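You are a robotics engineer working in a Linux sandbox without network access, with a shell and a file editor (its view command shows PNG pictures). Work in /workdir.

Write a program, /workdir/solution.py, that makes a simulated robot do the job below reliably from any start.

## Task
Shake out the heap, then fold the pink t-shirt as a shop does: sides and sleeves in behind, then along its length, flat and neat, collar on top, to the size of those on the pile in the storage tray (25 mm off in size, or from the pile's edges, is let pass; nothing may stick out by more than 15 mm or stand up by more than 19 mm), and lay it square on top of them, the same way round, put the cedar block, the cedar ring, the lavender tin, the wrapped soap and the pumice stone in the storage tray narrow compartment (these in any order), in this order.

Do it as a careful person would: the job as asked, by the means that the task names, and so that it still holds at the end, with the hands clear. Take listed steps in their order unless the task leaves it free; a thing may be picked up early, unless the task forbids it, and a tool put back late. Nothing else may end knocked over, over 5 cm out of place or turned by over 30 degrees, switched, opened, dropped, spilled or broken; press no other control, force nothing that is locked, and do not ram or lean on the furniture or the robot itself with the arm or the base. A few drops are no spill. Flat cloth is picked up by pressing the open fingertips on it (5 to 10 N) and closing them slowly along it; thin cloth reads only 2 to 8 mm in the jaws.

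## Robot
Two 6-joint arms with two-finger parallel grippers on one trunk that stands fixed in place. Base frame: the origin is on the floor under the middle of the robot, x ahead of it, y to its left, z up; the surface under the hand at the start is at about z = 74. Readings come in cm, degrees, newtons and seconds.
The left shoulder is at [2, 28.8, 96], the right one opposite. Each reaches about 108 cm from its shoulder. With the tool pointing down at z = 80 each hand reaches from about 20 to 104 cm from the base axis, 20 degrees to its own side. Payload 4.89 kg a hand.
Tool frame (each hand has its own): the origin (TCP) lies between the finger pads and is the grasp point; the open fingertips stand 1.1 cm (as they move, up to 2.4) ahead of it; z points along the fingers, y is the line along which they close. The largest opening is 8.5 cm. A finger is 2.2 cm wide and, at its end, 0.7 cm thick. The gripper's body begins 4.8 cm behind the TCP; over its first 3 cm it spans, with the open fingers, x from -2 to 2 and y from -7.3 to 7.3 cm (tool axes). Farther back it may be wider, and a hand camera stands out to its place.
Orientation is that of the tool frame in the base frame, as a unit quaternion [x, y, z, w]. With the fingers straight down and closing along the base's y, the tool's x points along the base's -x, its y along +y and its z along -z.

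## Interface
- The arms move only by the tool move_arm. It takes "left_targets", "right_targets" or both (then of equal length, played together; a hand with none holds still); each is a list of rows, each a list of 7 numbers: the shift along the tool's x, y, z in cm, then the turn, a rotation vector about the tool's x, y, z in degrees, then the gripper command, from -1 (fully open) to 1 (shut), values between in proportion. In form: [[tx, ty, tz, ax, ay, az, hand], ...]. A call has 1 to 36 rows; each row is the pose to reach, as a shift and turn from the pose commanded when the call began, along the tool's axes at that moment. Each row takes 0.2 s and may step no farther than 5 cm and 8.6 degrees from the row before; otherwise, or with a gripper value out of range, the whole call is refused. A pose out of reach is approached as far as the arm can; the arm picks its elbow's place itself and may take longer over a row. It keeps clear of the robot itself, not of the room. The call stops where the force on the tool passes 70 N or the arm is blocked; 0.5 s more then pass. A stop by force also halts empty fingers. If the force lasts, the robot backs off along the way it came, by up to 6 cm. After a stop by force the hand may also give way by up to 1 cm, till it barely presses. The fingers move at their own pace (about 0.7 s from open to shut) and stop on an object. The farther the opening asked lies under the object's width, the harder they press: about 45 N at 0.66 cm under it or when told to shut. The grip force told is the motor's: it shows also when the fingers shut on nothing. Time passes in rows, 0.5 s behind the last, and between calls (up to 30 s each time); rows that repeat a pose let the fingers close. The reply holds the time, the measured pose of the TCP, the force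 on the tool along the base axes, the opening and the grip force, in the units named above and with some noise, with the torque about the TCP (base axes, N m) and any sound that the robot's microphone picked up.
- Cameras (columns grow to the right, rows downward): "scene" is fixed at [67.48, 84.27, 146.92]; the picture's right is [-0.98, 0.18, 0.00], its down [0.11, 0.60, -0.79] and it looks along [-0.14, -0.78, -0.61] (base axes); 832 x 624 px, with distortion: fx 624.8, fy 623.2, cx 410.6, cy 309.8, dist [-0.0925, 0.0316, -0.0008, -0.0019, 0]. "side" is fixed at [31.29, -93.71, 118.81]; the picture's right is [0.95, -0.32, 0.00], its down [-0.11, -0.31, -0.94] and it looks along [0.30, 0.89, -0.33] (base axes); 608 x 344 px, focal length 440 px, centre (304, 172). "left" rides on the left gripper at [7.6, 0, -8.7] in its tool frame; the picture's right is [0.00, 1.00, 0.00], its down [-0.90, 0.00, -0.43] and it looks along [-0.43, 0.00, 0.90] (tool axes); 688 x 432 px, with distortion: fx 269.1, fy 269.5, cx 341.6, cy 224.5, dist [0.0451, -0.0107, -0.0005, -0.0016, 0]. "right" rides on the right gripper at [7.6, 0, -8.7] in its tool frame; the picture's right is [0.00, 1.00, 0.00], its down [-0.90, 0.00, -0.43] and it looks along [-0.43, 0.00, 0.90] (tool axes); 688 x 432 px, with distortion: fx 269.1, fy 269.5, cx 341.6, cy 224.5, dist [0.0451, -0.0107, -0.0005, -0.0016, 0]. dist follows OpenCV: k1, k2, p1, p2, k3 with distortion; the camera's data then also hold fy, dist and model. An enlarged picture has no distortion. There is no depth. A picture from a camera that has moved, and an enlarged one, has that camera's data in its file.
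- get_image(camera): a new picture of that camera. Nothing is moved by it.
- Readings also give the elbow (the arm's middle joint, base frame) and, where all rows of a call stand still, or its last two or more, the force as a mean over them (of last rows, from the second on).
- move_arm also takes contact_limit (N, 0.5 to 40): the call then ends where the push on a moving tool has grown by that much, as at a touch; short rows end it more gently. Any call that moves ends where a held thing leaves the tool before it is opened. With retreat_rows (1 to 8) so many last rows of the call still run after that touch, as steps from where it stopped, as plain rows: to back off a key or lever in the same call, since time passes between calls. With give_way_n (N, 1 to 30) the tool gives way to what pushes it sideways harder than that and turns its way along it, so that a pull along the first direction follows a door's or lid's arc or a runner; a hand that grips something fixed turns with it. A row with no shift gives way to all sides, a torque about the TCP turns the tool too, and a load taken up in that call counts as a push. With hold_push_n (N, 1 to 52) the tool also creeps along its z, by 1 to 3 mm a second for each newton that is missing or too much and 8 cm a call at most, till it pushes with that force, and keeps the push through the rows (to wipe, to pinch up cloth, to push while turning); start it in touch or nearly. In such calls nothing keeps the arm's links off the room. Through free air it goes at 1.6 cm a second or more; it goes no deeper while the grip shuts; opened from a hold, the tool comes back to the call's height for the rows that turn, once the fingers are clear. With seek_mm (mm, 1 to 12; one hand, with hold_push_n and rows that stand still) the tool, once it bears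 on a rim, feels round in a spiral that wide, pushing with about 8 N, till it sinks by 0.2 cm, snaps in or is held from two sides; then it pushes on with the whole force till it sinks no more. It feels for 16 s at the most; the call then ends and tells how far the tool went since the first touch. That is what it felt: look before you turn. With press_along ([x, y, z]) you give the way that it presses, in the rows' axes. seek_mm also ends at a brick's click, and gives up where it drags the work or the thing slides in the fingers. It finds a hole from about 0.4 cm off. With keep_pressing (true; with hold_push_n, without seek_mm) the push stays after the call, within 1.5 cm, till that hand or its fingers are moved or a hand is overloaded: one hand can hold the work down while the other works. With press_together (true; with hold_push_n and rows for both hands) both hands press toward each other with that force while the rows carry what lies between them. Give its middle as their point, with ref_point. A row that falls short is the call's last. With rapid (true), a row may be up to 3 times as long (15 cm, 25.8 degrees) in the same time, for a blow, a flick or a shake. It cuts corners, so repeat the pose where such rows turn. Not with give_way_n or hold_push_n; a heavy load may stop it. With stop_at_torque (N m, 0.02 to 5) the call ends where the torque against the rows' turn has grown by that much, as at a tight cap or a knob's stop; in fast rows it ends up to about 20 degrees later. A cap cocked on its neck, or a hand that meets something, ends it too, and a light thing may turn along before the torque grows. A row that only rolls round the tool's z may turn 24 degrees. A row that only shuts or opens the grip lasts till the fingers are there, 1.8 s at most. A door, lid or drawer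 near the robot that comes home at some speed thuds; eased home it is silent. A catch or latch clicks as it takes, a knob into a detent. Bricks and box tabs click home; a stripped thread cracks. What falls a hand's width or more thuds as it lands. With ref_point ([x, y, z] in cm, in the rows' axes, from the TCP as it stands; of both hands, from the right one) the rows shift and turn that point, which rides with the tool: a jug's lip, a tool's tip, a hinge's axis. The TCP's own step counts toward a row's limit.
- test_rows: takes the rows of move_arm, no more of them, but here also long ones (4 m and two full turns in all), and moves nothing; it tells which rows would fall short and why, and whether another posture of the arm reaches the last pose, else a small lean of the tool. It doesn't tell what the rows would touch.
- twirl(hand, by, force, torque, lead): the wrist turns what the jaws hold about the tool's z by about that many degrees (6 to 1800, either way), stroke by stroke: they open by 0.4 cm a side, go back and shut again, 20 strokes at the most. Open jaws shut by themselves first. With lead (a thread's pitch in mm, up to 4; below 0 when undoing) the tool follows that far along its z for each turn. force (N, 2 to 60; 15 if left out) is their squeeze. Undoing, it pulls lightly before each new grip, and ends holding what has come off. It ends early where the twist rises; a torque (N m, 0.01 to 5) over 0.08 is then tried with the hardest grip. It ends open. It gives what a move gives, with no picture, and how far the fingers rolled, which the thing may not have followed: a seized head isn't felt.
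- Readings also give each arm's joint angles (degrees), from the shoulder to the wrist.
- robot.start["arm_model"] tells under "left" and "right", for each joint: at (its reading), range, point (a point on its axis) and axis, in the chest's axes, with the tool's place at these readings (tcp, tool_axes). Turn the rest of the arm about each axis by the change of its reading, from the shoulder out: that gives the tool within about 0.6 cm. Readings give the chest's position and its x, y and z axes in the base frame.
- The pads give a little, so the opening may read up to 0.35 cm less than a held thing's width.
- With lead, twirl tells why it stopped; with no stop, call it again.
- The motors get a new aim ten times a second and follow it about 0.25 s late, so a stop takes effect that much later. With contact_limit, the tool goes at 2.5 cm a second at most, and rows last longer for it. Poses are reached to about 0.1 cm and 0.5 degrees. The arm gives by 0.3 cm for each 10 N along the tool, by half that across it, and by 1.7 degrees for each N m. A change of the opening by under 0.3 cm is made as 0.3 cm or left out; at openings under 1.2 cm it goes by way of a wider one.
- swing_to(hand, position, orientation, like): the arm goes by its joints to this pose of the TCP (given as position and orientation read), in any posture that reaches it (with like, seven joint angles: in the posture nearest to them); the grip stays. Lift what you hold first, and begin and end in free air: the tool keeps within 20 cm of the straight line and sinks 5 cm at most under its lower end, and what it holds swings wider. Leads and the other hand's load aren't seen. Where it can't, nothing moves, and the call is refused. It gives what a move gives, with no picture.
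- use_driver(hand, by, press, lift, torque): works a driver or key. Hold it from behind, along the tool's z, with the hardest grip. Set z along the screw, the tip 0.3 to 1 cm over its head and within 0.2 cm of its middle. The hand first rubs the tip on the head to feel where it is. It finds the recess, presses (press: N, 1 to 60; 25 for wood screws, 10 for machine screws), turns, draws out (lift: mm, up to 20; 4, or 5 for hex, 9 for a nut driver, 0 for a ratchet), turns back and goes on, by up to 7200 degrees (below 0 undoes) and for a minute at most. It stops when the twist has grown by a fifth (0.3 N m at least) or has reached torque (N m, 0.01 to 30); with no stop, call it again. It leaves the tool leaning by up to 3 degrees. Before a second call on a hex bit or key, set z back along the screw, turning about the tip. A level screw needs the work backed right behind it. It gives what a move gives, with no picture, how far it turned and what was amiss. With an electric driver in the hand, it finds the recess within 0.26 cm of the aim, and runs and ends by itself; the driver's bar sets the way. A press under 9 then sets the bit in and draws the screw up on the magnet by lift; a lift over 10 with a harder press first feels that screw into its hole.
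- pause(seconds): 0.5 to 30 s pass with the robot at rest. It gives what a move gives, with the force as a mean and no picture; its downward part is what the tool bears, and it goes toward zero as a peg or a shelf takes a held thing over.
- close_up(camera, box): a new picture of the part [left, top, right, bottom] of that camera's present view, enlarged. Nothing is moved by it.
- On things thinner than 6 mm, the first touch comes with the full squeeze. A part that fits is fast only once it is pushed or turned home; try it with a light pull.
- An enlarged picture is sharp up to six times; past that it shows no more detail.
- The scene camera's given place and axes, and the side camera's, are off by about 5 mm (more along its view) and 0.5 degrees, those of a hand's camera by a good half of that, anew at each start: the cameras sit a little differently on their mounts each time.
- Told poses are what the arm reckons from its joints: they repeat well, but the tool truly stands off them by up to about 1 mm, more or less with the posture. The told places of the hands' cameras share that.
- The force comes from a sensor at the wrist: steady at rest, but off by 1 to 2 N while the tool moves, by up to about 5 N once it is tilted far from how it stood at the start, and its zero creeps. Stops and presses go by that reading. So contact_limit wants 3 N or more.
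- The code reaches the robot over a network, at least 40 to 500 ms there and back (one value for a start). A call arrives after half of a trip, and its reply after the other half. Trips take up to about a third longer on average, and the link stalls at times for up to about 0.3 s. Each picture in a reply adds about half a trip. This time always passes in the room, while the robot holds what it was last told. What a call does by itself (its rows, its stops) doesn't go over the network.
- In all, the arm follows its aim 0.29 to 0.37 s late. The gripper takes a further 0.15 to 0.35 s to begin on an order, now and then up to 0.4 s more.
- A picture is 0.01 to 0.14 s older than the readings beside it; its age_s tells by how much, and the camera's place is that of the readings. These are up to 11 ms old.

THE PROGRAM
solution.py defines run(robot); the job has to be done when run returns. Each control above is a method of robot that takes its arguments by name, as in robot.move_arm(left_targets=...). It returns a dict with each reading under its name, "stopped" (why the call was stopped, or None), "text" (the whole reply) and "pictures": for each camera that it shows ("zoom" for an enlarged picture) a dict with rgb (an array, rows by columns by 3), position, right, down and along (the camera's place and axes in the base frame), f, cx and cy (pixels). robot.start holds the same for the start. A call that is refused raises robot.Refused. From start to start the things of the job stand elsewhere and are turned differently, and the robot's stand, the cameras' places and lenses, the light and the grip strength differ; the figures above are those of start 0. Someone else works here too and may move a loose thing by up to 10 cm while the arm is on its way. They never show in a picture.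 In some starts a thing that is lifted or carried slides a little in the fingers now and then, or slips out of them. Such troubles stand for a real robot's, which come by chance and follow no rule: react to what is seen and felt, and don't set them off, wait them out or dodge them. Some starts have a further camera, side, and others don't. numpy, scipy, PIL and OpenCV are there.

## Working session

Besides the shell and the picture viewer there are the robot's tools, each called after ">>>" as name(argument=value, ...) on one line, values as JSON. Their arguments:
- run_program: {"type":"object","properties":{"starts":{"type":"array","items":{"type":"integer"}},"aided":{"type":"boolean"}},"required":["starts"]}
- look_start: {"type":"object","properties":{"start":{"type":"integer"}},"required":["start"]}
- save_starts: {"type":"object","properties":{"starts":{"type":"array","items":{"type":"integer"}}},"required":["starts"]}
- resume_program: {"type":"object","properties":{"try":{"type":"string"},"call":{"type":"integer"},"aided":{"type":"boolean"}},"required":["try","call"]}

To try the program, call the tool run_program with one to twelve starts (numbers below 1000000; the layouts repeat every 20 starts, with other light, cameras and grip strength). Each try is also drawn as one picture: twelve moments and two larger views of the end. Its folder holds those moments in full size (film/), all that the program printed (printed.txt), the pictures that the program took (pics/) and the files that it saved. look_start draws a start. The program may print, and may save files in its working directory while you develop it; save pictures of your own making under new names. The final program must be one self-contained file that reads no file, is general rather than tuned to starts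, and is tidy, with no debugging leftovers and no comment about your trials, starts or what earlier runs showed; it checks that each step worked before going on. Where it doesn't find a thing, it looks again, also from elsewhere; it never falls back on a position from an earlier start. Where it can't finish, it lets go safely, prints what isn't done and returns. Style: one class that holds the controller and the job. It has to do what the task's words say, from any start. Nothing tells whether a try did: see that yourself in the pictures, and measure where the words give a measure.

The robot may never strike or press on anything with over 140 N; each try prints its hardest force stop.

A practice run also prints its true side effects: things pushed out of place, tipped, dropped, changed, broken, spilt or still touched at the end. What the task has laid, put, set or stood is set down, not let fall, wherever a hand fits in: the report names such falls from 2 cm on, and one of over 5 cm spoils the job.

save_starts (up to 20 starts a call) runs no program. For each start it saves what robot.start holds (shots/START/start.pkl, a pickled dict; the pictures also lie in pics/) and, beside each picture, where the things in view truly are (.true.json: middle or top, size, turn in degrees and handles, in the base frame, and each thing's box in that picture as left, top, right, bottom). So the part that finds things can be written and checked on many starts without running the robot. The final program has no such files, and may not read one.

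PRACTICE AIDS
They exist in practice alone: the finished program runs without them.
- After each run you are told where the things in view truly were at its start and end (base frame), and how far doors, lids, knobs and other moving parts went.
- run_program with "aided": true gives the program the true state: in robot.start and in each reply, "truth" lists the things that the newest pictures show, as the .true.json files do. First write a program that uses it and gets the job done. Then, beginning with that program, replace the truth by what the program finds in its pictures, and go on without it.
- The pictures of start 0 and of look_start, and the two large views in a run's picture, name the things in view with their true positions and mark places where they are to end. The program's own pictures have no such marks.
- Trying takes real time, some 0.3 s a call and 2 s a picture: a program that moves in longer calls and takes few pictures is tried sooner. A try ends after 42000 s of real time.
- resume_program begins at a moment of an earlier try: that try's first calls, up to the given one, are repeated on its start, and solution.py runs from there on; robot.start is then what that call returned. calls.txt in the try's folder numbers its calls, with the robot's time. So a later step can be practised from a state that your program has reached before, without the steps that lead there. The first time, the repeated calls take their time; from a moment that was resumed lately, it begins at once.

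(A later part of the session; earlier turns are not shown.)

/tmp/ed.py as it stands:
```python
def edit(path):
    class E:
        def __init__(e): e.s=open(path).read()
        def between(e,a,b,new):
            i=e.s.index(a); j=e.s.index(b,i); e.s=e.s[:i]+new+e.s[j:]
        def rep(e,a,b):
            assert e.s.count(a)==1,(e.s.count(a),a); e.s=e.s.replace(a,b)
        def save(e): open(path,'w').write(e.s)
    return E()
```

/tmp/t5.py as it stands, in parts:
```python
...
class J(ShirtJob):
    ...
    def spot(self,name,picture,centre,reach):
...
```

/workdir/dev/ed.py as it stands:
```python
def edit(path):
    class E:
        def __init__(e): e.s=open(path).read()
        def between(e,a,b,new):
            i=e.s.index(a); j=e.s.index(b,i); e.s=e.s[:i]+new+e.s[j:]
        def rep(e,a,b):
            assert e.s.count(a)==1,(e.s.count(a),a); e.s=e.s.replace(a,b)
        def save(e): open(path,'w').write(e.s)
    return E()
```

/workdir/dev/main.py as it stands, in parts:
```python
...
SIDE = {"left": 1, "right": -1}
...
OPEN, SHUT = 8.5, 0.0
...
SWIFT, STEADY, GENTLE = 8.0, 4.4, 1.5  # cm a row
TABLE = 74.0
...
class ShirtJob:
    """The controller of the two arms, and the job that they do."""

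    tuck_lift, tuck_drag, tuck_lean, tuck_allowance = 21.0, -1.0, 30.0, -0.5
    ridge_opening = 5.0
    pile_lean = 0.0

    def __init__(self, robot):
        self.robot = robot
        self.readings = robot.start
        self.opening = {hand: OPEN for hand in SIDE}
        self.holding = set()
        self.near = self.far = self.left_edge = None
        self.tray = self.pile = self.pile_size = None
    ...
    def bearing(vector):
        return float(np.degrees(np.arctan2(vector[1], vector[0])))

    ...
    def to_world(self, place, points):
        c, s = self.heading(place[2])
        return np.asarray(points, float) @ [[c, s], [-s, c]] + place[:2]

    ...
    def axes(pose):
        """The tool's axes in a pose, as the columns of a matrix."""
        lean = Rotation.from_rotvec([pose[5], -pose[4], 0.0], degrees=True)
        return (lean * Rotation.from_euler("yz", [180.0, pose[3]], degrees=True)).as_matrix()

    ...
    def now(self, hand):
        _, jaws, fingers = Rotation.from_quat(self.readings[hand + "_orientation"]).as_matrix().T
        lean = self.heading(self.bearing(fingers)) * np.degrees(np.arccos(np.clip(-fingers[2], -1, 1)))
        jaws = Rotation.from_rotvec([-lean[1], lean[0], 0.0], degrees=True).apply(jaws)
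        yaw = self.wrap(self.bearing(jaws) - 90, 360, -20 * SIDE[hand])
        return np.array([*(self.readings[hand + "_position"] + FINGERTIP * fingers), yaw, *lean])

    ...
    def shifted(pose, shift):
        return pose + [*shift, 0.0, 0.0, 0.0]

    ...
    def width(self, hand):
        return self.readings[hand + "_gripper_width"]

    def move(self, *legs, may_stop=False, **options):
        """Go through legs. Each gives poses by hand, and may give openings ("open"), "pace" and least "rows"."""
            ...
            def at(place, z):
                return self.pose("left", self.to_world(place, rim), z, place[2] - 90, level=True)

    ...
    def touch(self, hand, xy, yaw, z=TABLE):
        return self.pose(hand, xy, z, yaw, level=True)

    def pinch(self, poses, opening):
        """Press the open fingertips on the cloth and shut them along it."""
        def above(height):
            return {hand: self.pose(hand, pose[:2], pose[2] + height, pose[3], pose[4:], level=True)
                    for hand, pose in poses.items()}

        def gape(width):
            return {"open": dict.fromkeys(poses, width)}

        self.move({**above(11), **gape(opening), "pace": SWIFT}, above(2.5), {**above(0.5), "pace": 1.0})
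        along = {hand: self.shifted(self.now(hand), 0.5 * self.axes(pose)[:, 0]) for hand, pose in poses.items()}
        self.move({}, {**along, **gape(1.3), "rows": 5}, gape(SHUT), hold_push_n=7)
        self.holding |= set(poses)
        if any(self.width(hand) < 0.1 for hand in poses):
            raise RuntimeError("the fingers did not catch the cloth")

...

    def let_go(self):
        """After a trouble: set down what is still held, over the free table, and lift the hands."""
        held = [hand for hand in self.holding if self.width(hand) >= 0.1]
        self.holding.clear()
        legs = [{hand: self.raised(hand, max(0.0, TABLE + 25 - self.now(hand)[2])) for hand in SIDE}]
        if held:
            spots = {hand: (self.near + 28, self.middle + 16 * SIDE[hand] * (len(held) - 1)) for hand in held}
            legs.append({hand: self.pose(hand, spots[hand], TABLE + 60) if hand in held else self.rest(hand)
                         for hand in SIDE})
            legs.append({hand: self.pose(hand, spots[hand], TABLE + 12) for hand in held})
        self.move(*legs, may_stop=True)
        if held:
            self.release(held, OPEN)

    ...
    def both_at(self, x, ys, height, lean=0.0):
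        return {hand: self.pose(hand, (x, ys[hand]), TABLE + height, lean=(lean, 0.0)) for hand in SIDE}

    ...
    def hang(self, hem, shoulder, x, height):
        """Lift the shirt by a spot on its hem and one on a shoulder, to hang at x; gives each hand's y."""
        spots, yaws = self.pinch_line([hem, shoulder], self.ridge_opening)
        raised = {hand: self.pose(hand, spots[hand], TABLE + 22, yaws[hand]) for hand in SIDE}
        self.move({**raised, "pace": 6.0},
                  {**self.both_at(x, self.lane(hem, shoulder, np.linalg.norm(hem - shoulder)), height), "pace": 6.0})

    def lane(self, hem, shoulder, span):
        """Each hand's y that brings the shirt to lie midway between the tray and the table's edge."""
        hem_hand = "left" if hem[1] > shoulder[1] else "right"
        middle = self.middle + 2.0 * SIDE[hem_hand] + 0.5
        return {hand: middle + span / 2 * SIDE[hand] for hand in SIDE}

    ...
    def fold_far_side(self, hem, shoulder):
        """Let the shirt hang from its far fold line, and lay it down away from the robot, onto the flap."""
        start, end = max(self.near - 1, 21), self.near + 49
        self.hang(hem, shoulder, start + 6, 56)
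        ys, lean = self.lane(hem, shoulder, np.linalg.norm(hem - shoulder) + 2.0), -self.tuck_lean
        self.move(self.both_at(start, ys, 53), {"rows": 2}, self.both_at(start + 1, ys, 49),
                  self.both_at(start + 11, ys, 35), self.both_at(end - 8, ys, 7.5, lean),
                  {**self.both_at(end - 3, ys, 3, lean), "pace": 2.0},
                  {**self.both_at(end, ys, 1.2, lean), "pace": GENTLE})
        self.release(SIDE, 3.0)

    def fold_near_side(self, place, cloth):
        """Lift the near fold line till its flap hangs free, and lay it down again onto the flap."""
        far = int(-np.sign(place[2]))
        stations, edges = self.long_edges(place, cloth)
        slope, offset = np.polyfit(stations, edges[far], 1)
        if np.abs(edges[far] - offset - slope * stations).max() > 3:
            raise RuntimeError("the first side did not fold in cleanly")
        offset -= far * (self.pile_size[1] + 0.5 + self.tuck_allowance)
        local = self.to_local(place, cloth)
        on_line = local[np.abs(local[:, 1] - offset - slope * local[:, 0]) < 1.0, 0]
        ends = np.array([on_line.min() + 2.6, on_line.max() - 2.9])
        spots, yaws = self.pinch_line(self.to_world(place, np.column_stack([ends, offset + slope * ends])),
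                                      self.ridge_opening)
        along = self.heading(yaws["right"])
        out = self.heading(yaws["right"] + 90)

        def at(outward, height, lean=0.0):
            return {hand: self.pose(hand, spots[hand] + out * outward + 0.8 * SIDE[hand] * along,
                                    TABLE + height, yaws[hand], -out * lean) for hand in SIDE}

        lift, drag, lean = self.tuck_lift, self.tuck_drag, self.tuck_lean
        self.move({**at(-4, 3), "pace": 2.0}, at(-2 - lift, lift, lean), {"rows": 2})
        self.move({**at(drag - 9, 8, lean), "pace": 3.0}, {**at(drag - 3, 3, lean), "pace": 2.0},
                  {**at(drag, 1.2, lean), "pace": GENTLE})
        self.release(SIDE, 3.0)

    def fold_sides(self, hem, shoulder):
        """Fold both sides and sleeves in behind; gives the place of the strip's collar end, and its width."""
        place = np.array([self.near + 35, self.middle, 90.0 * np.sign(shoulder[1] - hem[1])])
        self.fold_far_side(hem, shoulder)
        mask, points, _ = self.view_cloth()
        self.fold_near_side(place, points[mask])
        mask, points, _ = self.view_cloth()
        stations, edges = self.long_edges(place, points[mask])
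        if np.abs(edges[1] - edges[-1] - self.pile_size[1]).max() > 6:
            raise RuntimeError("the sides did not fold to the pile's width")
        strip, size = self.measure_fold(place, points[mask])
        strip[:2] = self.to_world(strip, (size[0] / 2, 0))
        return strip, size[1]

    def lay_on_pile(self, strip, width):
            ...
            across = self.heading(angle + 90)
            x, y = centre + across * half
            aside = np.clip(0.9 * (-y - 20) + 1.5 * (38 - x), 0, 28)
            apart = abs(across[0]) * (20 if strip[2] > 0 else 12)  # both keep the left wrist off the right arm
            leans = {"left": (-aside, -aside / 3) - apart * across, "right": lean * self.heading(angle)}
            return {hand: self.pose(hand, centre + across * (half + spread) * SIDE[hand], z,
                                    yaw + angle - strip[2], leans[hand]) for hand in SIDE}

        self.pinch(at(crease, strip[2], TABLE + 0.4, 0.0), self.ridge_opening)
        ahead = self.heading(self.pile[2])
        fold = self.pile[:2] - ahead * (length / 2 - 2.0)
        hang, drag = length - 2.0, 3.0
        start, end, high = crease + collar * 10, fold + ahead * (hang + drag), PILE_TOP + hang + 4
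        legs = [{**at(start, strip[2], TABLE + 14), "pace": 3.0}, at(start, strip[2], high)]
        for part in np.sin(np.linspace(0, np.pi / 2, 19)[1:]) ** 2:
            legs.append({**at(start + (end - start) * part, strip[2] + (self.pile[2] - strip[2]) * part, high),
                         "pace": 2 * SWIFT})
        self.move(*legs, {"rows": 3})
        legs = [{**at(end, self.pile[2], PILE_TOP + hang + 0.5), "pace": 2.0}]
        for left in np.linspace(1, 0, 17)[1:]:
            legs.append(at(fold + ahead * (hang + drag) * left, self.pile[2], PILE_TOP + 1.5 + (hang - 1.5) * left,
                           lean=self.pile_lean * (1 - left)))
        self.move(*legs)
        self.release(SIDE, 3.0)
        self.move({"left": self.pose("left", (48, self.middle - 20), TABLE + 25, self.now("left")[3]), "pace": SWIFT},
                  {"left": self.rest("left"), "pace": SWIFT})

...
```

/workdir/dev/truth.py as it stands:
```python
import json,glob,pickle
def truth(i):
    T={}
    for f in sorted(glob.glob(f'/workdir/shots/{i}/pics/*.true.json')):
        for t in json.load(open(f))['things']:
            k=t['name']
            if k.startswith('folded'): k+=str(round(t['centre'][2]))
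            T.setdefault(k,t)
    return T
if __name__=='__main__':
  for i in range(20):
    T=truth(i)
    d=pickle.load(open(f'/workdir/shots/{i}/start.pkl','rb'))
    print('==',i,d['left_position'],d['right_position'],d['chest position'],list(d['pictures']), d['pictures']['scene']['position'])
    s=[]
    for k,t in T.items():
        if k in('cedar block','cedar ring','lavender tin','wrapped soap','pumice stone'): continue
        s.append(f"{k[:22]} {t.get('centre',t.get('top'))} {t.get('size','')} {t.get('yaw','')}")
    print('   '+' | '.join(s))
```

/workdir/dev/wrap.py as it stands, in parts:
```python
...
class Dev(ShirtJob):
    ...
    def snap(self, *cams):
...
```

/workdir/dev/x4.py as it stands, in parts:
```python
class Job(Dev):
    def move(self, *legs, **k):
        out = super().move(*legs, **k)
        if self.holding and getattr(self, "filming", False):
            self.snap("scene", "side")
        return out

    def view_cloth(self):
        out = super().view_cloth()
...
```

View /workdir/dev/o.png

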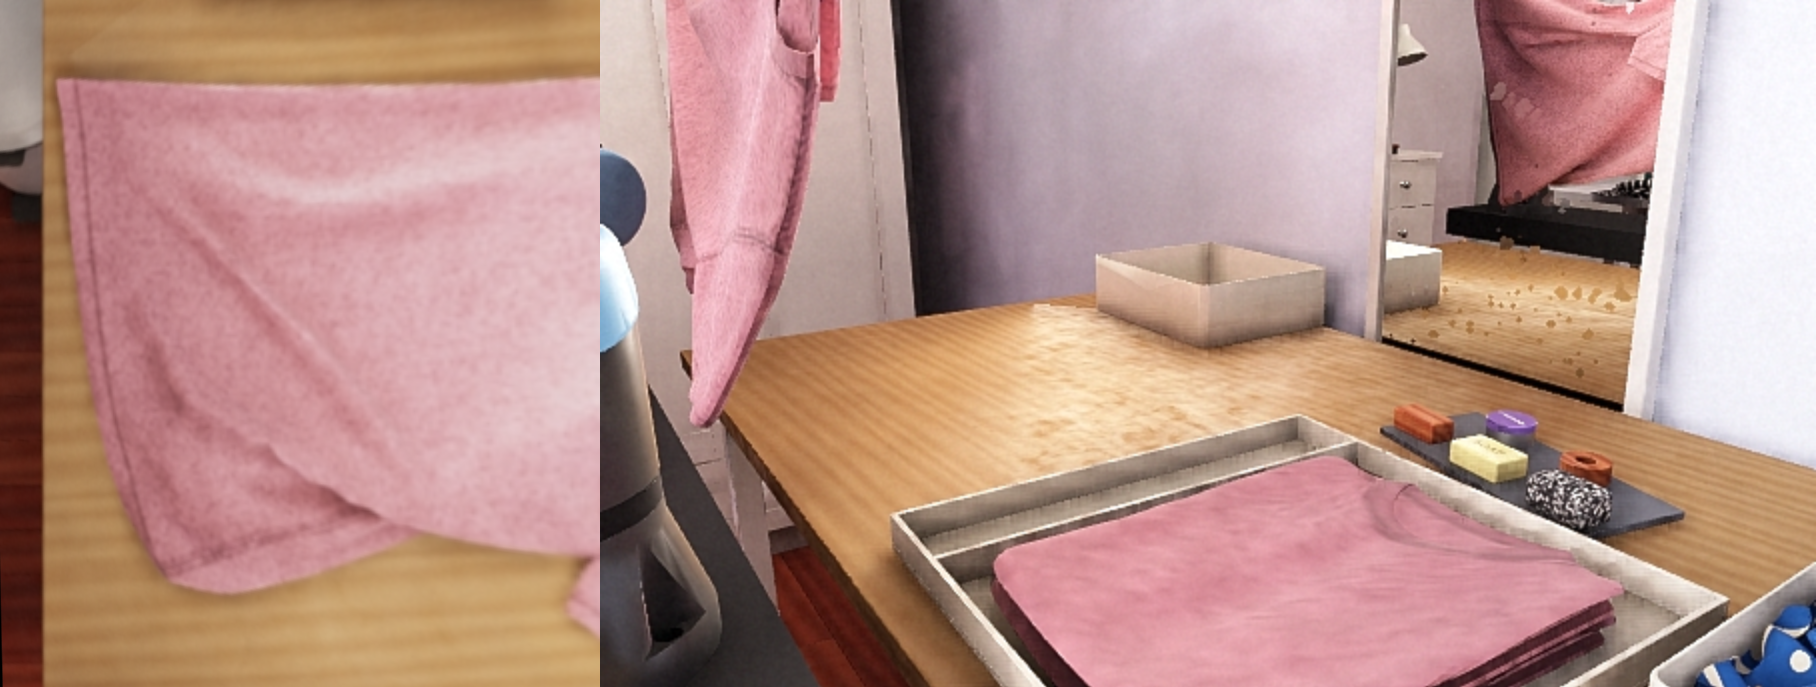

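```bash
cd /workdir; for d in 004_start7 007_start0 008_start0 009_start2 009_start7; do echo == $d; grep -B1 "hold_push" runs/$d/log.txt 2>/dev/null | grep -v "^--" | cut -c1-200 | head -12; done; grep -n -A12 "def pinch(" runs/008_start0/solution.py runs/009_start2/solution.py | cut -c1-200; grep -i "hold\|press" runs/010_start7/calls.txt | head -8 | cut -c1-400
```

```text
== 004_start7
== 007_start0
== 008_start0
   189s c52.0 #30 n10   | l [51.6 42.5 74.5 -89.8 -0.1 0.1] e0.1 F[0.0 -0.1 -0.3] w5.04 g0 | r [70.5 -11.6 74.4 89.7 -0.1 0.2] e0.2 F[0.5 -0.9 0.4] w5.01 g0 
   195s c55.0 #31 n4 {hold_push_n:7}  | l [51.6 42.6 73.9 -89.8 -0.1 0.1] e0.6 F[-1.2 -0.8 8.0] w0.0 g36 | r [70.5 -11.6 73.9 89.7 0.1 0.1] e0.5 F[1.6 -1.3 6.5] w0.0 g36 
== 009_start2
        T ([53.7 42.2 74.1] [50.2 39.3 74.1] [44.3 35.5 74.1] [59.5 34.6 74.1] [44.1 31.5 74.6]) {'centre': [53.5, 41.2, 78.2], 'top_z': 91.6, 'lies_open': 0.15}
   1004s c61.2 #33 n5 {hold_push_n:7}  | r [58.8 25.7 74.3 115.5 0.2 0.3] e0.2 F[-2.1 1.6 7.2] w0.64 g11 
        T ([55.5 -0.5 74.2] [56.8 28.3 74.2] [42.2 0.5 74.1] [52.9 -23.5 82.3] [52.9 -18.1 74.2]) {'centre': [52.5, -3.2, 77.9], 'top_z': 92.2, 'lies_open': 0.28}
   1587s c76.6 #38 n5 {hold_push_n:7}  | l [57.9 25.8 74.2 -105.3 0.5 -0.1] e0.3 F[0.4 0.1 7.2] w0.29 g29 
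        T ([42.7 21.8 74.2] [75.7 48.0 74.2] [34.0 13.3 74.7] [70.5 -22.6 75.4] [56.1 -17.2 74.2]) {'centre': [61.8, 7.4, 74.7], 'top_z': 77.3, 'lies_open': 0.57}
   2472s c108.4 #48 n5 {hold_push_n:7}  | l [75.6 46.5 74.1 -124.1 0.0 0.0] e0.5 F[-1.2 0.2 7.0] w0.51 g4 | r [42.9 -1.2 74.1 55.5 0.3 0.0] e0.3 F[0.7 0.2 6.4] w0.45 g6 
   2863s c128.5 #57 n10   | l [72.3 38.9 74.6 -75.3 0.0 -0.3] e0.3 F[0.2 0.4 0.3] w4.96 g0 | r [84.0 -6.6 74.5 104.7 0.1 -0.1] e0.1 F[-0.9 -0.1 0.2] w4.99 g0 
   3089s c137.3 #58 n5 {hold_push_n:7}  | l [72.3 38.8 74.2 -75.3 0.2 -0.1] e0.5 F[-1.4 0.4 6.9] w0.64 g4 | r [84.0 -6.6 74.1 105.1 0.3 -0.0] e0.3 F[0.4 0.4 6.7] w0.32 g29 
        T ([28.5 43.0 75.0] [75.9 48.7 74.9] [88.3 6.4 74.1] [27.2 -14.2 73.1] [64.1 -14.1 74.2]) {'centre': [56.6, 12.0, 74.5], 'top_z': 77.9, 'lies_open': 0.89}
   3647s c166.2 #68 n5 {hold_push_n:7}  | l [73.5 46.5 74.2 -73.7 -0.0 -0.3] e0.4 F[-0.8 -0.1 6.8] w0.64 g5 | r [85.9 3.6 74.4 106.1 -5.1 17.3] e0.3 F[-1.9 0.3 7.6] w0.56 g4 
        T ([75.8 49.2 74.2] [31.3 43.7 76.0] [31.7 -9.0 74.5] [82.3 -1.9 74.1] [57.4 -17.2 74.2]) {'centre': [55.7, 11.3, 74.5], 'top_z': 76.6, 'lies_open': 0.9}
   4331s c197.2 #78 n5 {hold_push_n:7}  | l [74.1 47.3 74.2 -75.5 -0.0 0.2] e0.4 F[-1.6 -0.1 8.2] w0.45 g4 | r [85.6 1.9 74.3 104.8 -1.8 7.0] e0.2 F[-1.4 0.3 6.4] w0.67 g5 
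== 009_start7
        T ([48.6 40.9 74.1] [44.0 43.1 74.1] [40.3 26.9 74.1] [53.3 35.7 74.1] [41.9 26.0 74.7]) {'centre': [49.3, 39.4, 77.5], 'top_z': 91.5, 'lies_open': 0.17}
   1110s c62.3 #33 n5 {hold_push_n:7}  | r [55.2 26.7 74.7 118.2 0.2 0.0] e0.2 F[0.7 2.1 6.6] w0.76 g12 
        T ([53.9 -5.8 74.1] [56.9 18.2 74.2] [43.4 -1.8 74.7] [53.7 -30.6 77.2] [42.8 -23.4 76.4]) {'centre': [49.2, -11.4, 78.3], 'top_z': 92.4, 'lies_open': 0.22}
   1951s c81.5 #38 n5 {hold_push_n:7}  | l [56.8 16.5 74.1 -102.5 -0.0 -0.3] e0.4 F[1.8 -0.9 7.4] w0.59 g11 
   2539s c102.0 #47 n9   | l [72.1 41.2 74.5 -119.7 -0.1 0.4] e0.2 F[0.6 0.1 0.5] w4.97 g0 | r [44.8 -6.8 74.5 60.1 0.2 0.1] e0.1 F[0.5 0.4 0.8] w5.04 g0 
   2814s c109.9 #48 n5 {hold_push_n:7}  | l [72.2 41.2 73.9 -119.7 -0.1 0.4] e0.6 F[-1.5 -0.1 6.5] w0.59 g7 | r [44.8 -6.8 74.1 60.0 0.2 0.1] e0.4 F[1.0 0.8 7.4] w0.56 g4 
runs/008_start0/solution.py:549:    def pinch(self, spots, opening, surface=TABLE):
runs/008_start0/solution.py-550-        """Press the open fingertips on the cloth and shut them along it. spots gives xy and yaw by hand."""
runs/008_start0/solution.py-551-        def at(height):
runs/008_start0/solution.py-552-            return {hand: self.pose(hand, xy, surface + height, yaw, level=True) for hand, (xy, yaw) in spots.items()}
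runs/008_start0/solution.py-553-
runs/008_start0/solution.py-554-        def gape(width):
runs/008_start0/solution.py-555-            return {"open": dict.fromkeys(spots, width)}
runs/008_start0/solution.py-556-
runs/008_start0/solution.py-557-        self.move({**at(11), **gape(opening), "pace": SWIFT}, at(2.5), {**at(0.5), "pace": 1.0})
runs/008_start0/solution.py-558-        self.move({**gape(1.5), "rows": 3}, gape(SHUT), hold_push_n=7)
runs/008_start0/solution.py-559-        self.holding |= set(spots)
runs/008_start0/solution.py-560-        if any(self.width(hand) < 0.1 for hand in spots):
runs/008_start0/solution.py-561-            raise RuntimeError("the fingers did not catch the cloth")
--
runs/009_start2/solution.py:549:    def pinch(self, spots, opening, surface=TABLE):
runs/009_start2/solution.py-550-        """Press the open fingertips on the cloth and shut them along it. spots gives xy and yaw by hand."""
runs/009_start2/solution.py-551-        def at(height):
runs/009_start2/solution.py-552-            return {hand: self.pose(hand, xy, surface + height, yaw, level=True) for hand, (xy, yaw) in spots.items()}
runs/009_start2/solution.py-553-
runs/009_start2/solution.py-554-        def gape(width):
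runs/009_start2/solution.py-555-            return {"open": dict.fromkeys(spots, width)}
runs/009_start2/solution.py-556-
runs/009_start2/solution.py-557-        self.move({**at(11), **gape(opening), "pace": SWIFT}, at(2.5), {**at(0.5), "pace": 1.0})
runs/009_start2/solution.py-558-        self.move({}, {**gape(1.5), "rows": 3}, gape(SHUT), hold_push_n=7)
runs/009_start2/solution.py-559-        self.holding |= set(spots)
runs/009_start2/solution.py-560-        if any(self.width(hand) < 0.1 for hand in spots):
runs/009_start2/solution.py-561-            raise RuntimeError("the fingers did not catch the cloth")
```

```bash
cd /workdir; cat > /tmp/e1.py <<'EOF'
import sys; sys.path.insert(0,'/workdir/dev')
from ed import edit
e=edit('/workdir/dev/main.py')
e.rep('''    tuck_lift, tuck_drag, tuck_lean, tuck_allowance = 21.0, -1.0, 30.0, -0.5
    ridge_opening = 5.0
''','''    tuck_lift, tuck_drag, tuck_lean, tuck_allowance = 26.0, -0.5, 30.0, -0.5
    ridge_opening, taut = 6.0, 5.5
''')
e.between('    def pinch(self, poses, opening):','    def let_go(self):','''    def pinch(self, poses, opening, thickness=0.1):
        """Press the open fingertips on the cloth and shut them along it, until each hand has this much of it."""
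        def above(height):
            return {hand: self.pose(hand, pose[:2], pose[2] + height, pose[3], pose[4:], level=True)
                    for hand, pose in poses.items()}

        def gape(width):
            return {"open": dict.fromkeys(poses, width)}

        self.move({**above(11), **gape(opening), "pace": SWIFT}, above(2.5), {**above(0.5), "pace": 1.0})
        for wider in (7.0, 8.0, None):
            self.move({**gape(1.3), "rows": 3}, gape(SHUT), hold_push_n=9)
            self.holding |= {hand for hand in poses if self.width(hand) >= 0.1}
            poses = {hand: pose for hand, pose in poses.items() if self.width(hand) < thickness}
            if not poses or not wider:
                break
            self.holding -= set(poses)
            self.move({**gape(3.0), **above(1.0)}, {**above(3.0), **gape(wider)}, {**above(0.5), "pace": 1.0})
        if not self.holding.issuperset(poses):
            raise RuntimeError("the fingers did not catch the cloth")

    def pinch_line(self, ends):
        """Pinch both layers at two spots, across the line between them; gives spots and yaws by hand."""
        spots = dict(zip(("right", "left"), sorted(ends, key=lambda spot: spot[1])))
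        yaw = self.bearing(spots["left"] - spots["right"])
        yaws = {"left": yaw - 180, "right": yaw}
        self.pinch({hand: self.touch(hand, spots[hand], yaws[hand]) for hand in SIDE}, self.ridge_opening, 0.28)
        return spots, yaws

    def release(self, hands, opening=4.0):
        """Open the fingers and draw them back off the cloth."""
        self.holding -= set(hands)
        back = {hand: self.shifted(self.now(hand), -5 * self.axes(self.now(hand))[:, 2]) for hand in hands}
        legs = [{hand: self.pose(hand, pose[:2], max(pose[2], least), pose[3], pose[4:]) for hand, pose in back.items()}
                for least in (TABLE, TABLE + 18)]
        self.move({"open": dict.fromkeys(hands, opening)}, {**legs[0], "pace": 2.5}, legs[1])

''')
e.rep('self.pinch_line([hem, shoulder], self.ridge_opening)','self.pinch_line([hem, shoulder])')
e.between('        ys, lean = self.lane(hem, shoulder, np.linalg.norm(hem - shoulder) + 2.0)','    def fold_near_side','''        span, lean = np.linalg.norm(hem - shoulder), -self.tuck_lean
        ys, slack = self.lane(hem, shoulder, span + self.taut), self.lane(hem, shoulder, span + 1.0)
        self.move({**self.both_at(start, ys, 53), "pace": 2.5}, {"rows": 2})
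        self.move(self.both_at(start + 1, ys, 49),
                  self.both_at(start + 11, ys, 35), self.both_at(end - 8, ys, 7.5, lean),
                  {**self.both_at(end - 3, ys, 3, lean), "pace": 2.0},
                  {**self.both_at(end, ys, 1.2, lean), "pace": GENTLE}, self.both_at(end, slack, 1.2, lean))
        self.release(SIDE, 3.0)

''')
e.rep('''self.pinch_line(self.to_world(place, np.column_stack([ends, offset + slope * ends])),
                                      self.ridge_opening)''','''self.pinch_line(self.to_world(place, np.column_stack([ends, offset + slope * ends])))''')
e.between('        def at(outward, height, lean=0.0):','    def fold_sides','''        def at(outward, height, lean=0.0, pull=self.taut):
            return {hand: self.pose(hand, spots[hand] + out * outward + pull / 2 * SIDE[hand] * along,
                                    TABLE + height, yaws[hand], -out * lean) for hand in SIDE}

        lift, drag, lean = self.tuck_lift, self.tuck_drag, self.tuck_lean
        self.move({**at(-3, 3, pull=2.0), "pace": 2.0}, at(-12, 14), at(-25, lift, lean / 2), {"rows": 2})
        self.move({**at(-23, lift - 4, lean / 2), "pace": 2.5}, {**at(drag - 9, 8, lean), "pace": 3.0},
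                  {**at(drag - 3, 3, lean), "pace": 2.0}, {**at(drag, 1.2, lean), "pace": GENTLE},
                  at(drag, 1.2, lean, 1.0))
        self.release(SIDE, 3.0)

''')
e.rep('self.pinch(at(crease, strip[2], TABLE + 0.4, 0.0), self.ridge_opening)','self.pinch(at(crease, strip[2], TABLE + 0.4, 0.0), self.ridge_opening, 0.5)')
e.rep('''        self.move(*legs, {"rows": 3})
        legs = [{**at(end''','''        self.move(*legs, {"rows": 3})
        legs = [{**at(end''')
e.save()
e=edit('/workdir/dev/x4.py')
e.rep('self.snap("scene", "side")\n        return out\n\n    def view','self.snap("scene", "side", *(["left"] if self.now("left")[2] > 95 else []))\n        return out\n\n    def view')
e.save()
EOF
python3 /tmp/e1.py; cat dev/main.py dev/wrap.py dev/x4.py > solution.py; sed -n 1,200p dev/mock.py
```

```text
import sys,pickle,os,numpy as np,cv2
from scipy.spatial.transform import Rotation as Rot
from scipy.spatial import Delaunay
from scipy.sparse import csr_matrix,csgraph
sys.path.insert(0,'/workdir/dev')
from kin import ik,gap
from truth import truth
from vis import project
HALF=[(23.5,0),(23.8,39.7),(28.8,38.3),(36,50.3),(28.4,57.3),(21,61.4),(9.3,65.1),(7.5,66.7),(4,65.4),(0,65.1)]
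TABLE=[(23,55),(18,60),(28,50),(28,60),(28,50),(23,55),(28,60),(23,45),(28,50),(28,60),(23,55),(23,60),(28,50),(23,50),(23,65),(28,65),(23,65),(23,55),(28,60),(23,45)]
class Cloth:
    def __init__(s,c,rng):
        O=np.array(HALF+[(-x,y) for x,y in HALF[-2::-1]],float); P=[]
        for a,b in zip(O,np.roll(O,-1,0)):
            n=max(1,round(np.linalg.norm(b-a)/3)); P+=[a+(b-a)*i/n for i in range(n)]
        Of=O.astype('f4')
        P+=[(x+1.5*(j%2),y) for j,y in enumerate(np.arange(0,75,2.6)) for x in np.arange(-45,45,3) if cv2.pointPolygonTest(Of,(float(x+1.5*(j%2)),float(y)),True)>1.6]
        s.uv=U=np.array(P,float); T=Delaunay(U).simplices
        s.T=T=np.array([t for t in T if cv2.pointPolygonTest(Of,tuple(map(float,U[t].mean(0))),True)>.2])
        E={}
        for t in T:
            for i in range(3): E.setdefault(tuple(sorted((t[i],t[(i+1)%3]))),[]).append(t[(i+2)%3])
        e=np.array(list(E)); bnd=np.array([v for v in E.values() if len(v)==2]); s.E=np.vstack([e,bnd]); s.k=np.r_[np.ones(len(e)),np.full(len(bnd),.02)]
        s.L=np.linalg.norm(U[s.E[:,0]]-U[s.E[:,1]],axis=1); n=len(U); m=len(s.E)
        s.A=csr_matrix((np.r_[np.ones(m),-np.ones(m)],(np.r_[np.arange(m),np.arange(m)],s.E.T.ravel())),(m,n)); s.At=s.A.T.tocsr()
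        D=np.linalg.norm(U[:,None]-U[None],axis=2); s.G=csgraph.shortest_path(csr_matrix(np.where(D<8,D,0)))
        s.own=[np.argmin(np.linalg.norm(U-q,axis=1)) for q in[(-24,0),(24,0),(-HALF[3][0],HALF[3][1]),HALF[3],HALF[-1]]]
        X=U-U.mean(0)
        for i in range(7):
            a=rng.uniform(0,6.3); d=np.array([np.cos(a),np.sin(a)]); t=X@d; k=np.quantile(t,.65); X=X-2*np.maximum(t-k,0)[:,None]*d
        s.x=np.c_[X-X.mean(0)+c[:2],74.3+rng.uniform(0,2,n)]; s.v=np.zeros((n,3)); s.pin={}; s.lay=rng.uniform(0,.05,n)
    def step(s,poses,dt,box):
        if not s.pin and np.abs(s.v).max()<1: return
        s.v[:,2]-=981*dt; s.v*=1-2.0*dt; y=s.x+s.v*dt
        tg=[(i,poses[h][0]+o@poses[h][1].T) for h,(i,o) in s.pin.items()]
        for i,t in tg:
            d=y-t[0]; r=np.linalg.norm(d,axis=1)+1e-9; y-=d*(np.maximum(r-s.G[i[0]]-1,0)/r)[:,None]
        on=(s.x[:,0]>box[0])&(s.x[:,1]<box[1])&(s.x[:,2]>73)
        for it in range(10):
            d=s.A@y; r=np.sqrt((d*d).sum(1))+1e-9; y-=s.At@(d*(s.k*(1-s.L/r)*.25)[:,None])
            for i,t in tg: y[i]=t
        pen=np.where(on,np.maximum(np.where((np.abs(y[:,:2]-s.pile)<[18,14]).all(1),78.6,74.3)-y[:,2],0),0); y[:,2]+=pen
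        m=y[:,:2]-s.x[:,:2]; r=np.linalg.norm(m,axis=1)+1e-9; y[:,:2]-=m*np.minimum(1,.8*pen/r)[:,None]
        s.v=(y-s.x)/dt; s.x=y
def rect(c,size,yaw,z):
    a=np.radians(yaw); u=np.array([np.cos(a),np.sin(a)]); v=np.array([-u[1],u[0]])
    return np.array([[*(np.array(c[:2])+u*i*size[0]/2+v*j*size[1]/2),z] for i,j in((1,1),(1,-1),(-1,-1),(-1,1))])
class Robot:
    class Refused(Exception): pass
    def __init__(s,i,seed=0,out='/tmp/mock'):
        s.mock=True
        s.d=pickle.load(open(f'/workdir/shots/{i}/start.pkl','rb')); s.T=truth(i); s.t=0; s.out=out; os.makedirs(out,exist_ok=True); s.n=0
        s.P={h:(np.array(s.d[h+'_position']),Rot.from_quat(s.d[h+'_orientation']).as_matrix()) for h in('left','right')}; s.g={'left':-1,'right':-1}
        c=np.array(s.T['pink t-shirt']['centre']); s.c=Cloth(c,np.random.default_rng(seed+i))
        s.x0,s.y1=TABLE[i]; s.c.pile=np.array(s.T['folded pink t-shirt77']['centre'][:2]); t=s.T.get('clothes tub',dict(centre=[s.x0+40,s.y1-20],yaw=0)); s.tub=np.array([*t['centre'][:2],t['yaw']],float); s.tubhold=None
        s.start=dict(s.d); s.start['mock']=True; s.start['truth']=s.truth(); s.warn=set(); s.frames=[]
    def truth(s):
        t=dict(s.T['pink t-shirt']); x=s.c.x; t.update(centre=x.mean(0).round(1).tolist(),own_corners=x[s.c.own[:4]].round(1).tolist(),neck=x[s.c.own[4]].round(1).tolist(),top_z=round(x[:,2].max(),1))
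        return [t]+[v for k,v in s.T.items() if k!='pink t-shirt']
    def read(s,stopped=None):
        r={'clock':s.t,'stopped':stopped,'text':'','pictures':{},'truth':s.truth()}
        F={h:np.zeros(3) for h in s.P}
        if len(s.c.pin)==2:
            d=s.P['left'][0]-s.P['right'][0]; n=np.linalg.norm(d); f=max(0,n-s.c.G[np.ix_(s.c.pin['left'][0],s.c.pin['right'][0])].min())*1.5
            F['left']=-d/n*f; F['right']=d/n*f
        for h,(p,R) in s.P.items():
            q=ik(h,p,R)[0]
            r.update({h+'_position':p.round(2).tolist(),h+'_orientation':Rot.from_matrix(R).as_quat().tolist(),h+'_wrist_force':F[h].round(1).tolist(),h+'_torque':[0,0,0],h+'_gripper_width':round(max((1-s.g[h])*4.25,.5*(h in s.c.pin or (h=='left' and bool(s.tubhold)))),2),h+'_grip_force':40*(s.g[h]>.9),h+'_joint angles':[0]*7 if q is None else [*q[:2],0,*q[2:]]})
        return r
    def move_arm(s,left_targets=None,right_targets=None,rapid=False,hold_push_n=None,contact_limit=None,**kw):
        tr={h:np.array(v,float) for h,v in(('left',left_targets),('right',right_targets)) if v is not None}; s.n+=1
        N={len(v) for v in tr.values()}; assert len(N)==1; N=N.pop(); assert 1<=N<=36
        P0=dict(s.P); k=3 if rapid else 1; seq={}
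        for h,v in tr.items():
            assert v.shape[1]==7 and np.isfinite(v).all() and abs(v[:,6]).max()<=1
            w=np.vstack([np.zeros(7),v]); Rs=Rot.from_rotvec(w[:,3:6],degrees=True)
            assert np.linalg.norm(np.diff(w[:,:3],axis=0),axis=1).max()<=5*k,'step'
            assert np.degrees((Rs[:-1].inv()*Rs[1:]).magnitude()).max()<=8.6*k,'turn'
            seq[h]=[(P0[h][0]+P0[h][1]@a[:3],P0[h][1]@r) for a,r in zip(w,Rs.as_matrix())]
            if hold_push_n: seq[h]=[(p+R[:,2]*max(0,p[2]+2.5*R[2,2]-74),R) for p,R in seq[h]]
        for i in range(N+2):
            j=min(i,N-1)
            for f in np.arange(1,21)/20:
                if i<N:
                    for h in tr: s.P[h]=(seq[h][j][0]*(1-f)+seq[h][j+1][0]*f,seq[h][j+1][1])
                s.c.step(s.P,.01,(s.x0,s.y1))
            for h in tr:
                g=tr[h][j,6]
                if g>.9>=s.g[h]:
                    o=(s.c.x-s.P[h][0])@s.P[h][1]; d=np.linalg.norm(o-[0,0,2],axis=1); idx=np.argsort(d)[:max(2,(d<2.0).sum())]
                    if not hold_push_n and h=='left' and 9<np.linalg.norm(s.P[h][0][:2]-s.tub[:2])<13.5 and s.P[h][0][2]<83:
                        s.tubhold=(s.P[h][0].copy(),s.P[h][1].copy(),s.tub.copy())
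                    elif d[idx[0]]<3.5 or (s.P[h][0][2]<90 and np.hypot(*o[idx[0],:2])<3.5 and not hold_push_n): s.c.pin[h]=(idx,o[idx]*[1,0,0]+[0,0,1.5])
                if g<.7:
                    s.c.pin.pop(h,None)
                    if h=='left': s.tubhold=None
                if s.tubhold and h=='left':
                    p0,R0,t0=s.tubhold; dR=s.P[h][1]@R0.T; a=np.arctan2(dR[1,0],dR[0,0]); v=t0[:2]-p0[:2]
                    s.tub=np.array([*(s.P[h][0][:2]+[v[0]*np.cos(a)-v[1]*np.sin(a),v[0]*np.sin(a)+v[1]*np.cos(a)]),t0[2]+np.degrees(a)])
                s.g[h]=g
            if contact_limit and len(s.c.pin)==2 and np.linalg.norm(s.read()['left_wrist_force'])>contact_limit: s.t+=i*.2+.5; return s.read('contact')
            S={h:ik(h,*s.P[h]) for h in s.P}
            w=[f'{h} {S[h][2]} at {s.P[h][0].round()}' for h in S if S[h][2]]
            if all(v[1] is not None for v in S.values()):
                g=gap(S['left'][1],S['right'][1])
                if g<3: w.append(f'arms gap {g:.1f}')
                for h in S:
                    if S[h][1][:,0].max()>s.x0+77: w.append(f'{h} wall')
            for x in w:
                key=(s.n,x[:9])
                if key not in s.warn: s.warn.add(key); print(f'   !! call {s.n} row {i}:',x)
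        s.t+=N*.2+.5+4*bool(hold_push_n)
        s.frames.append(s.render(dict(position=np.array([0,25,190.]),right=np.array([0,-1.,0]),down=np.array([-.866,0,-.5]),along=np.array([.5,0,-.866]),f=200,cx=160,cy=130),(240,320),True))
        return s.read()
    def face_up(s):
        X=s.c.x[s.c.T]; U=s.c.uv[s.c.T]; n=np.cross(X[:,1]-X[:,0],X[:,2]-X[:,0])[:,2]; a=U[:,1]-U[:,0]; b=U[:,2]-U[:,0]; m=a[:,0]*b[:,1]-a[:,1]*b[:,0]
        return (n*m).sum()>0
    def pause(s,seconds):
        for i in range(int(seconds*100)): s.c.step(s.P,.01,(s.x0,s.y1))
        s.t+=seconds; return s.read()
    def render(s,c,shape,arms=False):
        im=np.full((*shape,3),(190,185,205),'u1'); T=s.T
        def poly(Q,col,fine=8):
            Q=np.vstack([np.linspace(a,b,fine,endpoint=False) for a,b in zip(Q,np.roll(Q,-1,0))]); u,v=project(c,Q); k=u>-9e3
            if k.sum()>2: cv2.fillPoly(im,[(np.c_[u,v][k]*16).astype('i4')],col,shift=4)
        poly(rect((s.x0+40,s.y1-70),(80,140),0,74),(190,150,105),60)
        t=T['storage tray']; poly(rect(t['centre'],t['size'],t['yaw'],77),(200,195,188))
        t=T['folded pink t-shirt77']; poly(rect(t['centre'],t['size'],t['yaw'],78.4),(185,115,132))
        for z in np.arange(74,83.1,.5): poly(rect(s.tub,(23.2,29),s.tub[2],z),(205,200,190))
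        u,v=project(c,s.c.x); Q=np.c_[u,v][s.c.T]; X=s.c.x[s.c.T]; n=np.cross(X[:,1]-X[:,0],X[:,2]-X[:,0]); n/=np.linalg.norm(n,axis=1)[:,None]+1e-9
        for i in np.argsort(-np.linalg.norm(X.mean(1)-c['position'],axis=1)):
            if Q[i].min()>-9e3:
                k=(.7+.3*abs(n[i,2]))*(1 if n[i]@c['along']<0 else .88); cv2.fillConvexPoly(im,(Q[i]*16).astype('i4'),(200*k,130*k,148*k),shift=4)
        if arms:
            for h in s.P:
                p=ik(h,*s.P[h])[1]
                if p is not None: u,v=project(c,p); cv2.polylines(im,[np.c_[u,v].astype('i4')],False,(0,0,0),2)
            cv2.putText(im,f'{s.n} {s.t:.0f}s',(3,14),0,.5,(0,0,0),1)
        return im
    def cam(s,camera):
        c=dict(s.d['pictures'][camera])
        if camera in s.P:
            p,R=s.P[camera]; c.update(position=p+R@[7.6,0,-8.7],right=R[:,1],down=R@[-.9027,0,-.4303],along=R@[-.4303,0,.9027])
        return c
    def get_image(s,camera):
        c=s.cam(camera); c['rgb']=s.render(c,c['rgb'].shape[:2]); s.t+=.2
        if camera in s.P:
            cv2.fillPoly(c['rgb'],[np.array([[0,380],[150,330],[215,270],[240,272],[235,330],[190,432],[0,432]]),np.array([[688,380],[535,330],[470,270],[442,272],[447,330],[495,432],[688,432]])],(30,30,30))
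        cv2.imwrite(f'{s.out}/{s.n:03}_{camera}.png',c['rgb'][:,:,::-1]); return {'pictures':{camera:c},'stopped':None}
    def close_up(s,camera,box):
        c=s.cam(camera); H,W=c['rgb'].shape[:2]; k=min(W/(box[2]-box[0]),W/(box[3]-box[1])); c.pop('dist',None); c.pop('fy',None)
        c.update(f=c['f']*k,cx=(c['cx']-box[0])*k,cy=(c['cy']-box[1])*k); c['rgb']=s.render(c,(int((box[3]-box[1])*k),int((box[2]-box[0])*k))); s.t+=.2
        return {'pictures':{'zoom':c},'stopped':None}
if __name__=='__main__':
    import runpy,shutil,traceback
    from vis import tile,save
    out=f'/tmp/mock{sys.argv[1]}'; shutil.rmtree(out,ignore_errors=True)
    r=Robot(int(sys.argv[1]),int(sys.argv[2]) if len(sys.argv)>2 else 0,out); os.chdir(out)
    try: runpy.run_path('/workdir/solution.py')['run'](r)
    except Exception: traceback.print_exc()
    print('time',r.t); save('/workdir/dev/o.png',tile(r.frames[-48:],8,240)); pickle.dump(r.frames,open('frames.pkl','wb'))
```

```bash
cd /workdir; time python3 dev/mock.py 7 2>&1 | tail -20; grep -v "^        T" /tmp/mock7/log.txt | cut -c1-200 | tail -42
```

```text
   !! call 26 row 8: arms gap 2.8
layout 7 clock 87 real 8
time 87.30000000000003
   3s c33.4 #18 n23   | l [73.0 40.6 75.2 -90.0 -30.0 -0.0] e0.0 F[-0.0 -3.8 -0.0] w0.5 g40 | r [73.0 -19.2 75.2 90.0 -30.0 -0.0] e0.0 F[0.0 3.8 0.0] w0.5 g40 
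> release ({left:1 right:-1} 3.0) 
   3s c35.3 #19 n7   | l [75.5 40.6 92.0 -90.0 -30.0 -0.0] e0.0 F[0.0 0.0 0.0] w3.0 g0 | r [75.5 -19.2 92.0 90.0 -28.5 0.2] e0.0 F[0.0 0.0 0.0] w3.0 g0 
> view_cloth () 
   3s c37.0 #20 n6   | l [54.0 27.6 116.8 -90.0 -0.0 0.0] e0.0 F[0.0 0.0 0.0] w8.5 g0 | r [54.0 -11.2 116.8 90.0 -0.0 -0.0] e0.0 F[0.0 0.0 0.0] w8.5 g0 
   photo #21 left
   photo #22 right
< view_cloth (<(352, 379)> <(352, 379, 2)> {left:pic right:pic}) 
> fold_near_side ([59.0 8.2 -90.0] <(39695, 2)>) 
> pinch ({left:[49.0 35.6 74.0 -90.8 0.0 0.0] right:[48.3 -17.7 74.0 89.2 0.0 0.0]} 6.0 0.280) 
   3s c39.7 #23 n9   | l [49.0 35.6 74.5 -90.8 -0.0 0.0] e0.0 F[0.0 0.0 0.0] w6.0 g0 | r [48.3 -17.7 74.5 89.2 -0.0 -0.0] e0.0 F[0.0 0.0 0.0] w6.0 g0 
   3s c45.0 #24 n4 {hold_push_n:9}  | l [49.0 35.6 74.0 -90.8 -0.0 0.0] e0.5 F[-0.0 -0.0 -0.0] w0.5 g40 | r [48.3 -17.7 74.0 89.2 -0.0 -0.0] e0.5 F[0.0 0.0 0.0] w0.5 g40 
   4s c48.3 #25 n14   | l [74.0 38.0 100.0 -90.8 15.0 -0.2] e0.0 F[-0.0 -2.3 -0.0] w0.5 g40 | r [73.2 -20.8 100.0 89.2 15.0 -0.2] e0.0 F[0.0 2.3 0.0] w0.5 g40 
   4s c52.2 #26 n17   | l [49.5 36.1 75.2 -90.8 30.0 -0.4] e0.0 F[-0.0 -0.0 -0.0] w0.5 g40 | r [48.8 -18.2 75.2 89.2 30.0 -0.4] e0.0 F[0.0 0.0 0.0] w0.5 g40 
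> release ({left:1 right:-1} 3.0) 
   4s c54.1 #27 n7   | l [47.0 36.1 92.0 -90.8 30.0 -0.4] e0.0 F[0.0 0.0 0.0] w3.0 g0 | r [46.3 -18.1 92.0 89.2 30.0 -0.4] e0.0 F[0.0 0.0 0.0] w3.0 g0 
> view_cloth () 
   4s c55.6 #28 n5   | l [54.0 27.6 116.8 -90.0 0.0 0.0] e0.0 F[0.0 0.0 0.0] w8.5 g0 | r [54.0 -11.2 116.8 90.0 0.0 0.0] e0.0 F[0.0 0.0 0.0] w8.5 g0 
   photo #29 left
   photo #30 right
< view_cloth (<(352, 379)> <(352, 379, 2)> {left:pic right:pic}) 
> measure_fold ([59.0 8.2 -90.0] <(25181, 2)>) 
< measure_fold ([63.3 8.5 -89.8] [66.7 23.8]) 
< fold_sides ([63.5 -24.8 -89.8] 23.8) 
> find_tray () 
   5s c57.7 #31 n6   | r [47.1 -47.0 117.7 90.0 0.0 -9.5] e0.0 F[0.0 0.0 0.0] w8.5 g0 
   photo #32 right
> measure_fold ([47.1 -54.6 -0.7] <(28253, 2)>) 
< measure_fold ([47.0 -54.8 -0.8] [38.5 29.4]) 
> lay_on_pile ([63.5 -24.8 -89.8] 23.8) 
> pinch ({left:[72.2 14.2 74.4 0.2 -12.0 -0.1] right:[54.4 14.1 74.4 0.2 0.0 -0.0]} 6.0 0.5) 
   5s c61.0 #33 n13   | l [72.2 14.2 74.9 0.2 -12.0 -0.1] e0.0 F[0.0 0.0 0.0] w6.0 g0 | r [54.4 14.1 74.9 0.2 0.0 -0.0] e0.0 F[0.0 0.0 0.0] w6.0 g0 
   5s c66.3 #34 n4 {hold_push_n:9}  | l [72.0 14.2 74.0 0.2 -12.0 -0.1] e0.9 F[-4.6 -0.0 0.0] w0.5 g40 | r [54.4 14.1 74.0 0.2 0.0 -0.0] e0.9 F[4.6 0.0 -0.0] w0.5 g40 
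   6s c73.8 #35 n35   | l [69.4 -45.7 118.9 89.2 55.2 -59.4] e0.0 F[0.6 -8.5 0.9] w0.5 g40 | r [69.1 -64.5 118.9 89.2 -0.0 -0.0] e0.0 F[-0.6 8.5 -0.9] w0.5 g40 
   7s c78.3 #36 n20   | l [29.9 -45.1 79.9 89.2 -27.2 -10.8] e0.0 F[-0.5 -6.4 0.1] w0.5 g40 | r [29.6 -63.9 79.9 89.2 -0.0 -0.0] e0.0 F[0.5 6.4 -0.1] w0.5 g40 
> release ({left:1 right:-1} 3.0) 
   7s c80.0 #37 n6   | l [32.2 -44.2 92.0 89.2 -24.7 -14.5] e0.0 F[0.0 0.0 0.0] w3.0 g0 | r [29.6 -63.9 92.0 89.2 -0.0 -0.0] e0.0 F[0.0 0.0 0.0] w3.0 g0 
   8s c83.9 #38 n17   | l [48.0 53.1 116.0 -90.0 0.0 -0.0] e0.0 F[0.0 0.0 0.0] w3.0 g0 
   8s c85.4 #39 n5   | r [47.0 -56.1 106.7 90.0 -0.0 -9.5] e0.0 F[0.0 0.0 0.0] w8.5 g0 
   photo #40 right
   8s c86.9 #42 n3   | r [47.0 -42.1 106.7 90.0 0.0 -9.5] e0.0 F[0.0 0.0 0.0] w8.5 g0 
   photo #43 right
real	0m9.312s
user	0m9.192s
sys	0m0.208s
```

>>> resume_program(try="009_start7", call=53, aided=true)

```text
start 7: the program ran to its end; ended at 190 s after 36 calls; force stops 0; side effects: pink tee is still touched; picture: runs/011_start7/film.png
truly, at the start (base frame, cm): pink t-shirt middle [49.3, -6.8, 78.4], its own corners (two of the hem, then the upper outer ends) [[58.7, -6.0, 74.3], [48.3, -8.6, 74.2], [57.4, 5.7, 75.2], [56.2, -12.7, 74.1]], the middle of its top edge [38.4, -3.6, 74.4], 12% lying open; cedar block middle [78.6, -37.0, 75.9], turned -100.0 degrees; storage tray narrow compartment top [47.8, -33.5, 74.5], turned -92.0 degrees; cedar ring middle [81.7, -53.2, 75.7], turned -108.0 degrees; lavender tin middle [84.1, -43.5, 76.0], turned -108.0 degrees; wrapped soap middle [76.3, -46.7, 75.9], turned -100.0 degrees; pumice stone middle [73.9, -56.5, 76.2], turned -100.0 degrees; folded pink t-shirt middle [47.0, -54.8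, 77.4], turned -91.0 degrees; folded pink t-shirt middle [47.9, -54.8, 75.4], turned -93.0 degrees; storage tray middle [47.3, -50.5, 75.5], turned -92.0 degrees; clothes tub middle [59.8, 20.5, 78.5], turned -93.0 degrees; small board middle [79.6, -47.5, 74.4], turned -104.0 degrees; blue scarf middle [66.9, -82.9, 76.7], its own corners [[73.5, -75.9, 74.4], [57.9, -76.7, 74.4], [58.3, -87.6, 74.4], [76.5, -90.4, 74.6]], 28% lying open; shallow tub middle [66.5, -83.1, 76.5], turned -90.0 degrees
truly, at the end (base frame, cm): pink t-shirt middle [59.2, 4.7, 75.4], its own corners (two of the hem, then the upper outer ends) [[67.0, 42.0, 74.2], [38.1, 36.4, 75.2], [39.6, -19.2, 74.8], [55.9, -10.1, 74.3]], the middle of its top edge [60.7, -23.7, 74.2], 63% lying open; cedar block middle [78.6, -37.0, 75.9], turned -100.0 degrees; storage tray narrow compartment top [47.8, -33.5, 74.5], turned -92.0 degrees; cedar ring middle [81.7, -53.2, 75.7], turned -108.0 degrees; lavender tin middle [84.1, -43.5, 76.0], turned -108.0 degrees; wrapped soap middle [76.3, -46.7, 75.9], turned -100.0 degrees; pumice stone middle [73.9, -56.5, 76.2], turned -100.0 degrees; storage tray middle [47.3, -50.5, 75.5], turned -92.0 degrees; folded pink t-shirt middle [47.0, -54.8, 77.4], turned -91.0 degrees; small board middle [79.6, -47.5, 74.4], turned -104.0 degrees; folded pink t-shirt middle [47.9, -54.8, 75.4], turned -93.0 degrees; clothes tub middle [91.9, 17.0, 78.5], turned 0.0 degrees
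EXC RuntimeError('what the hand held has slipped out of its fingers')
layout 18 clock 190 real 869
```

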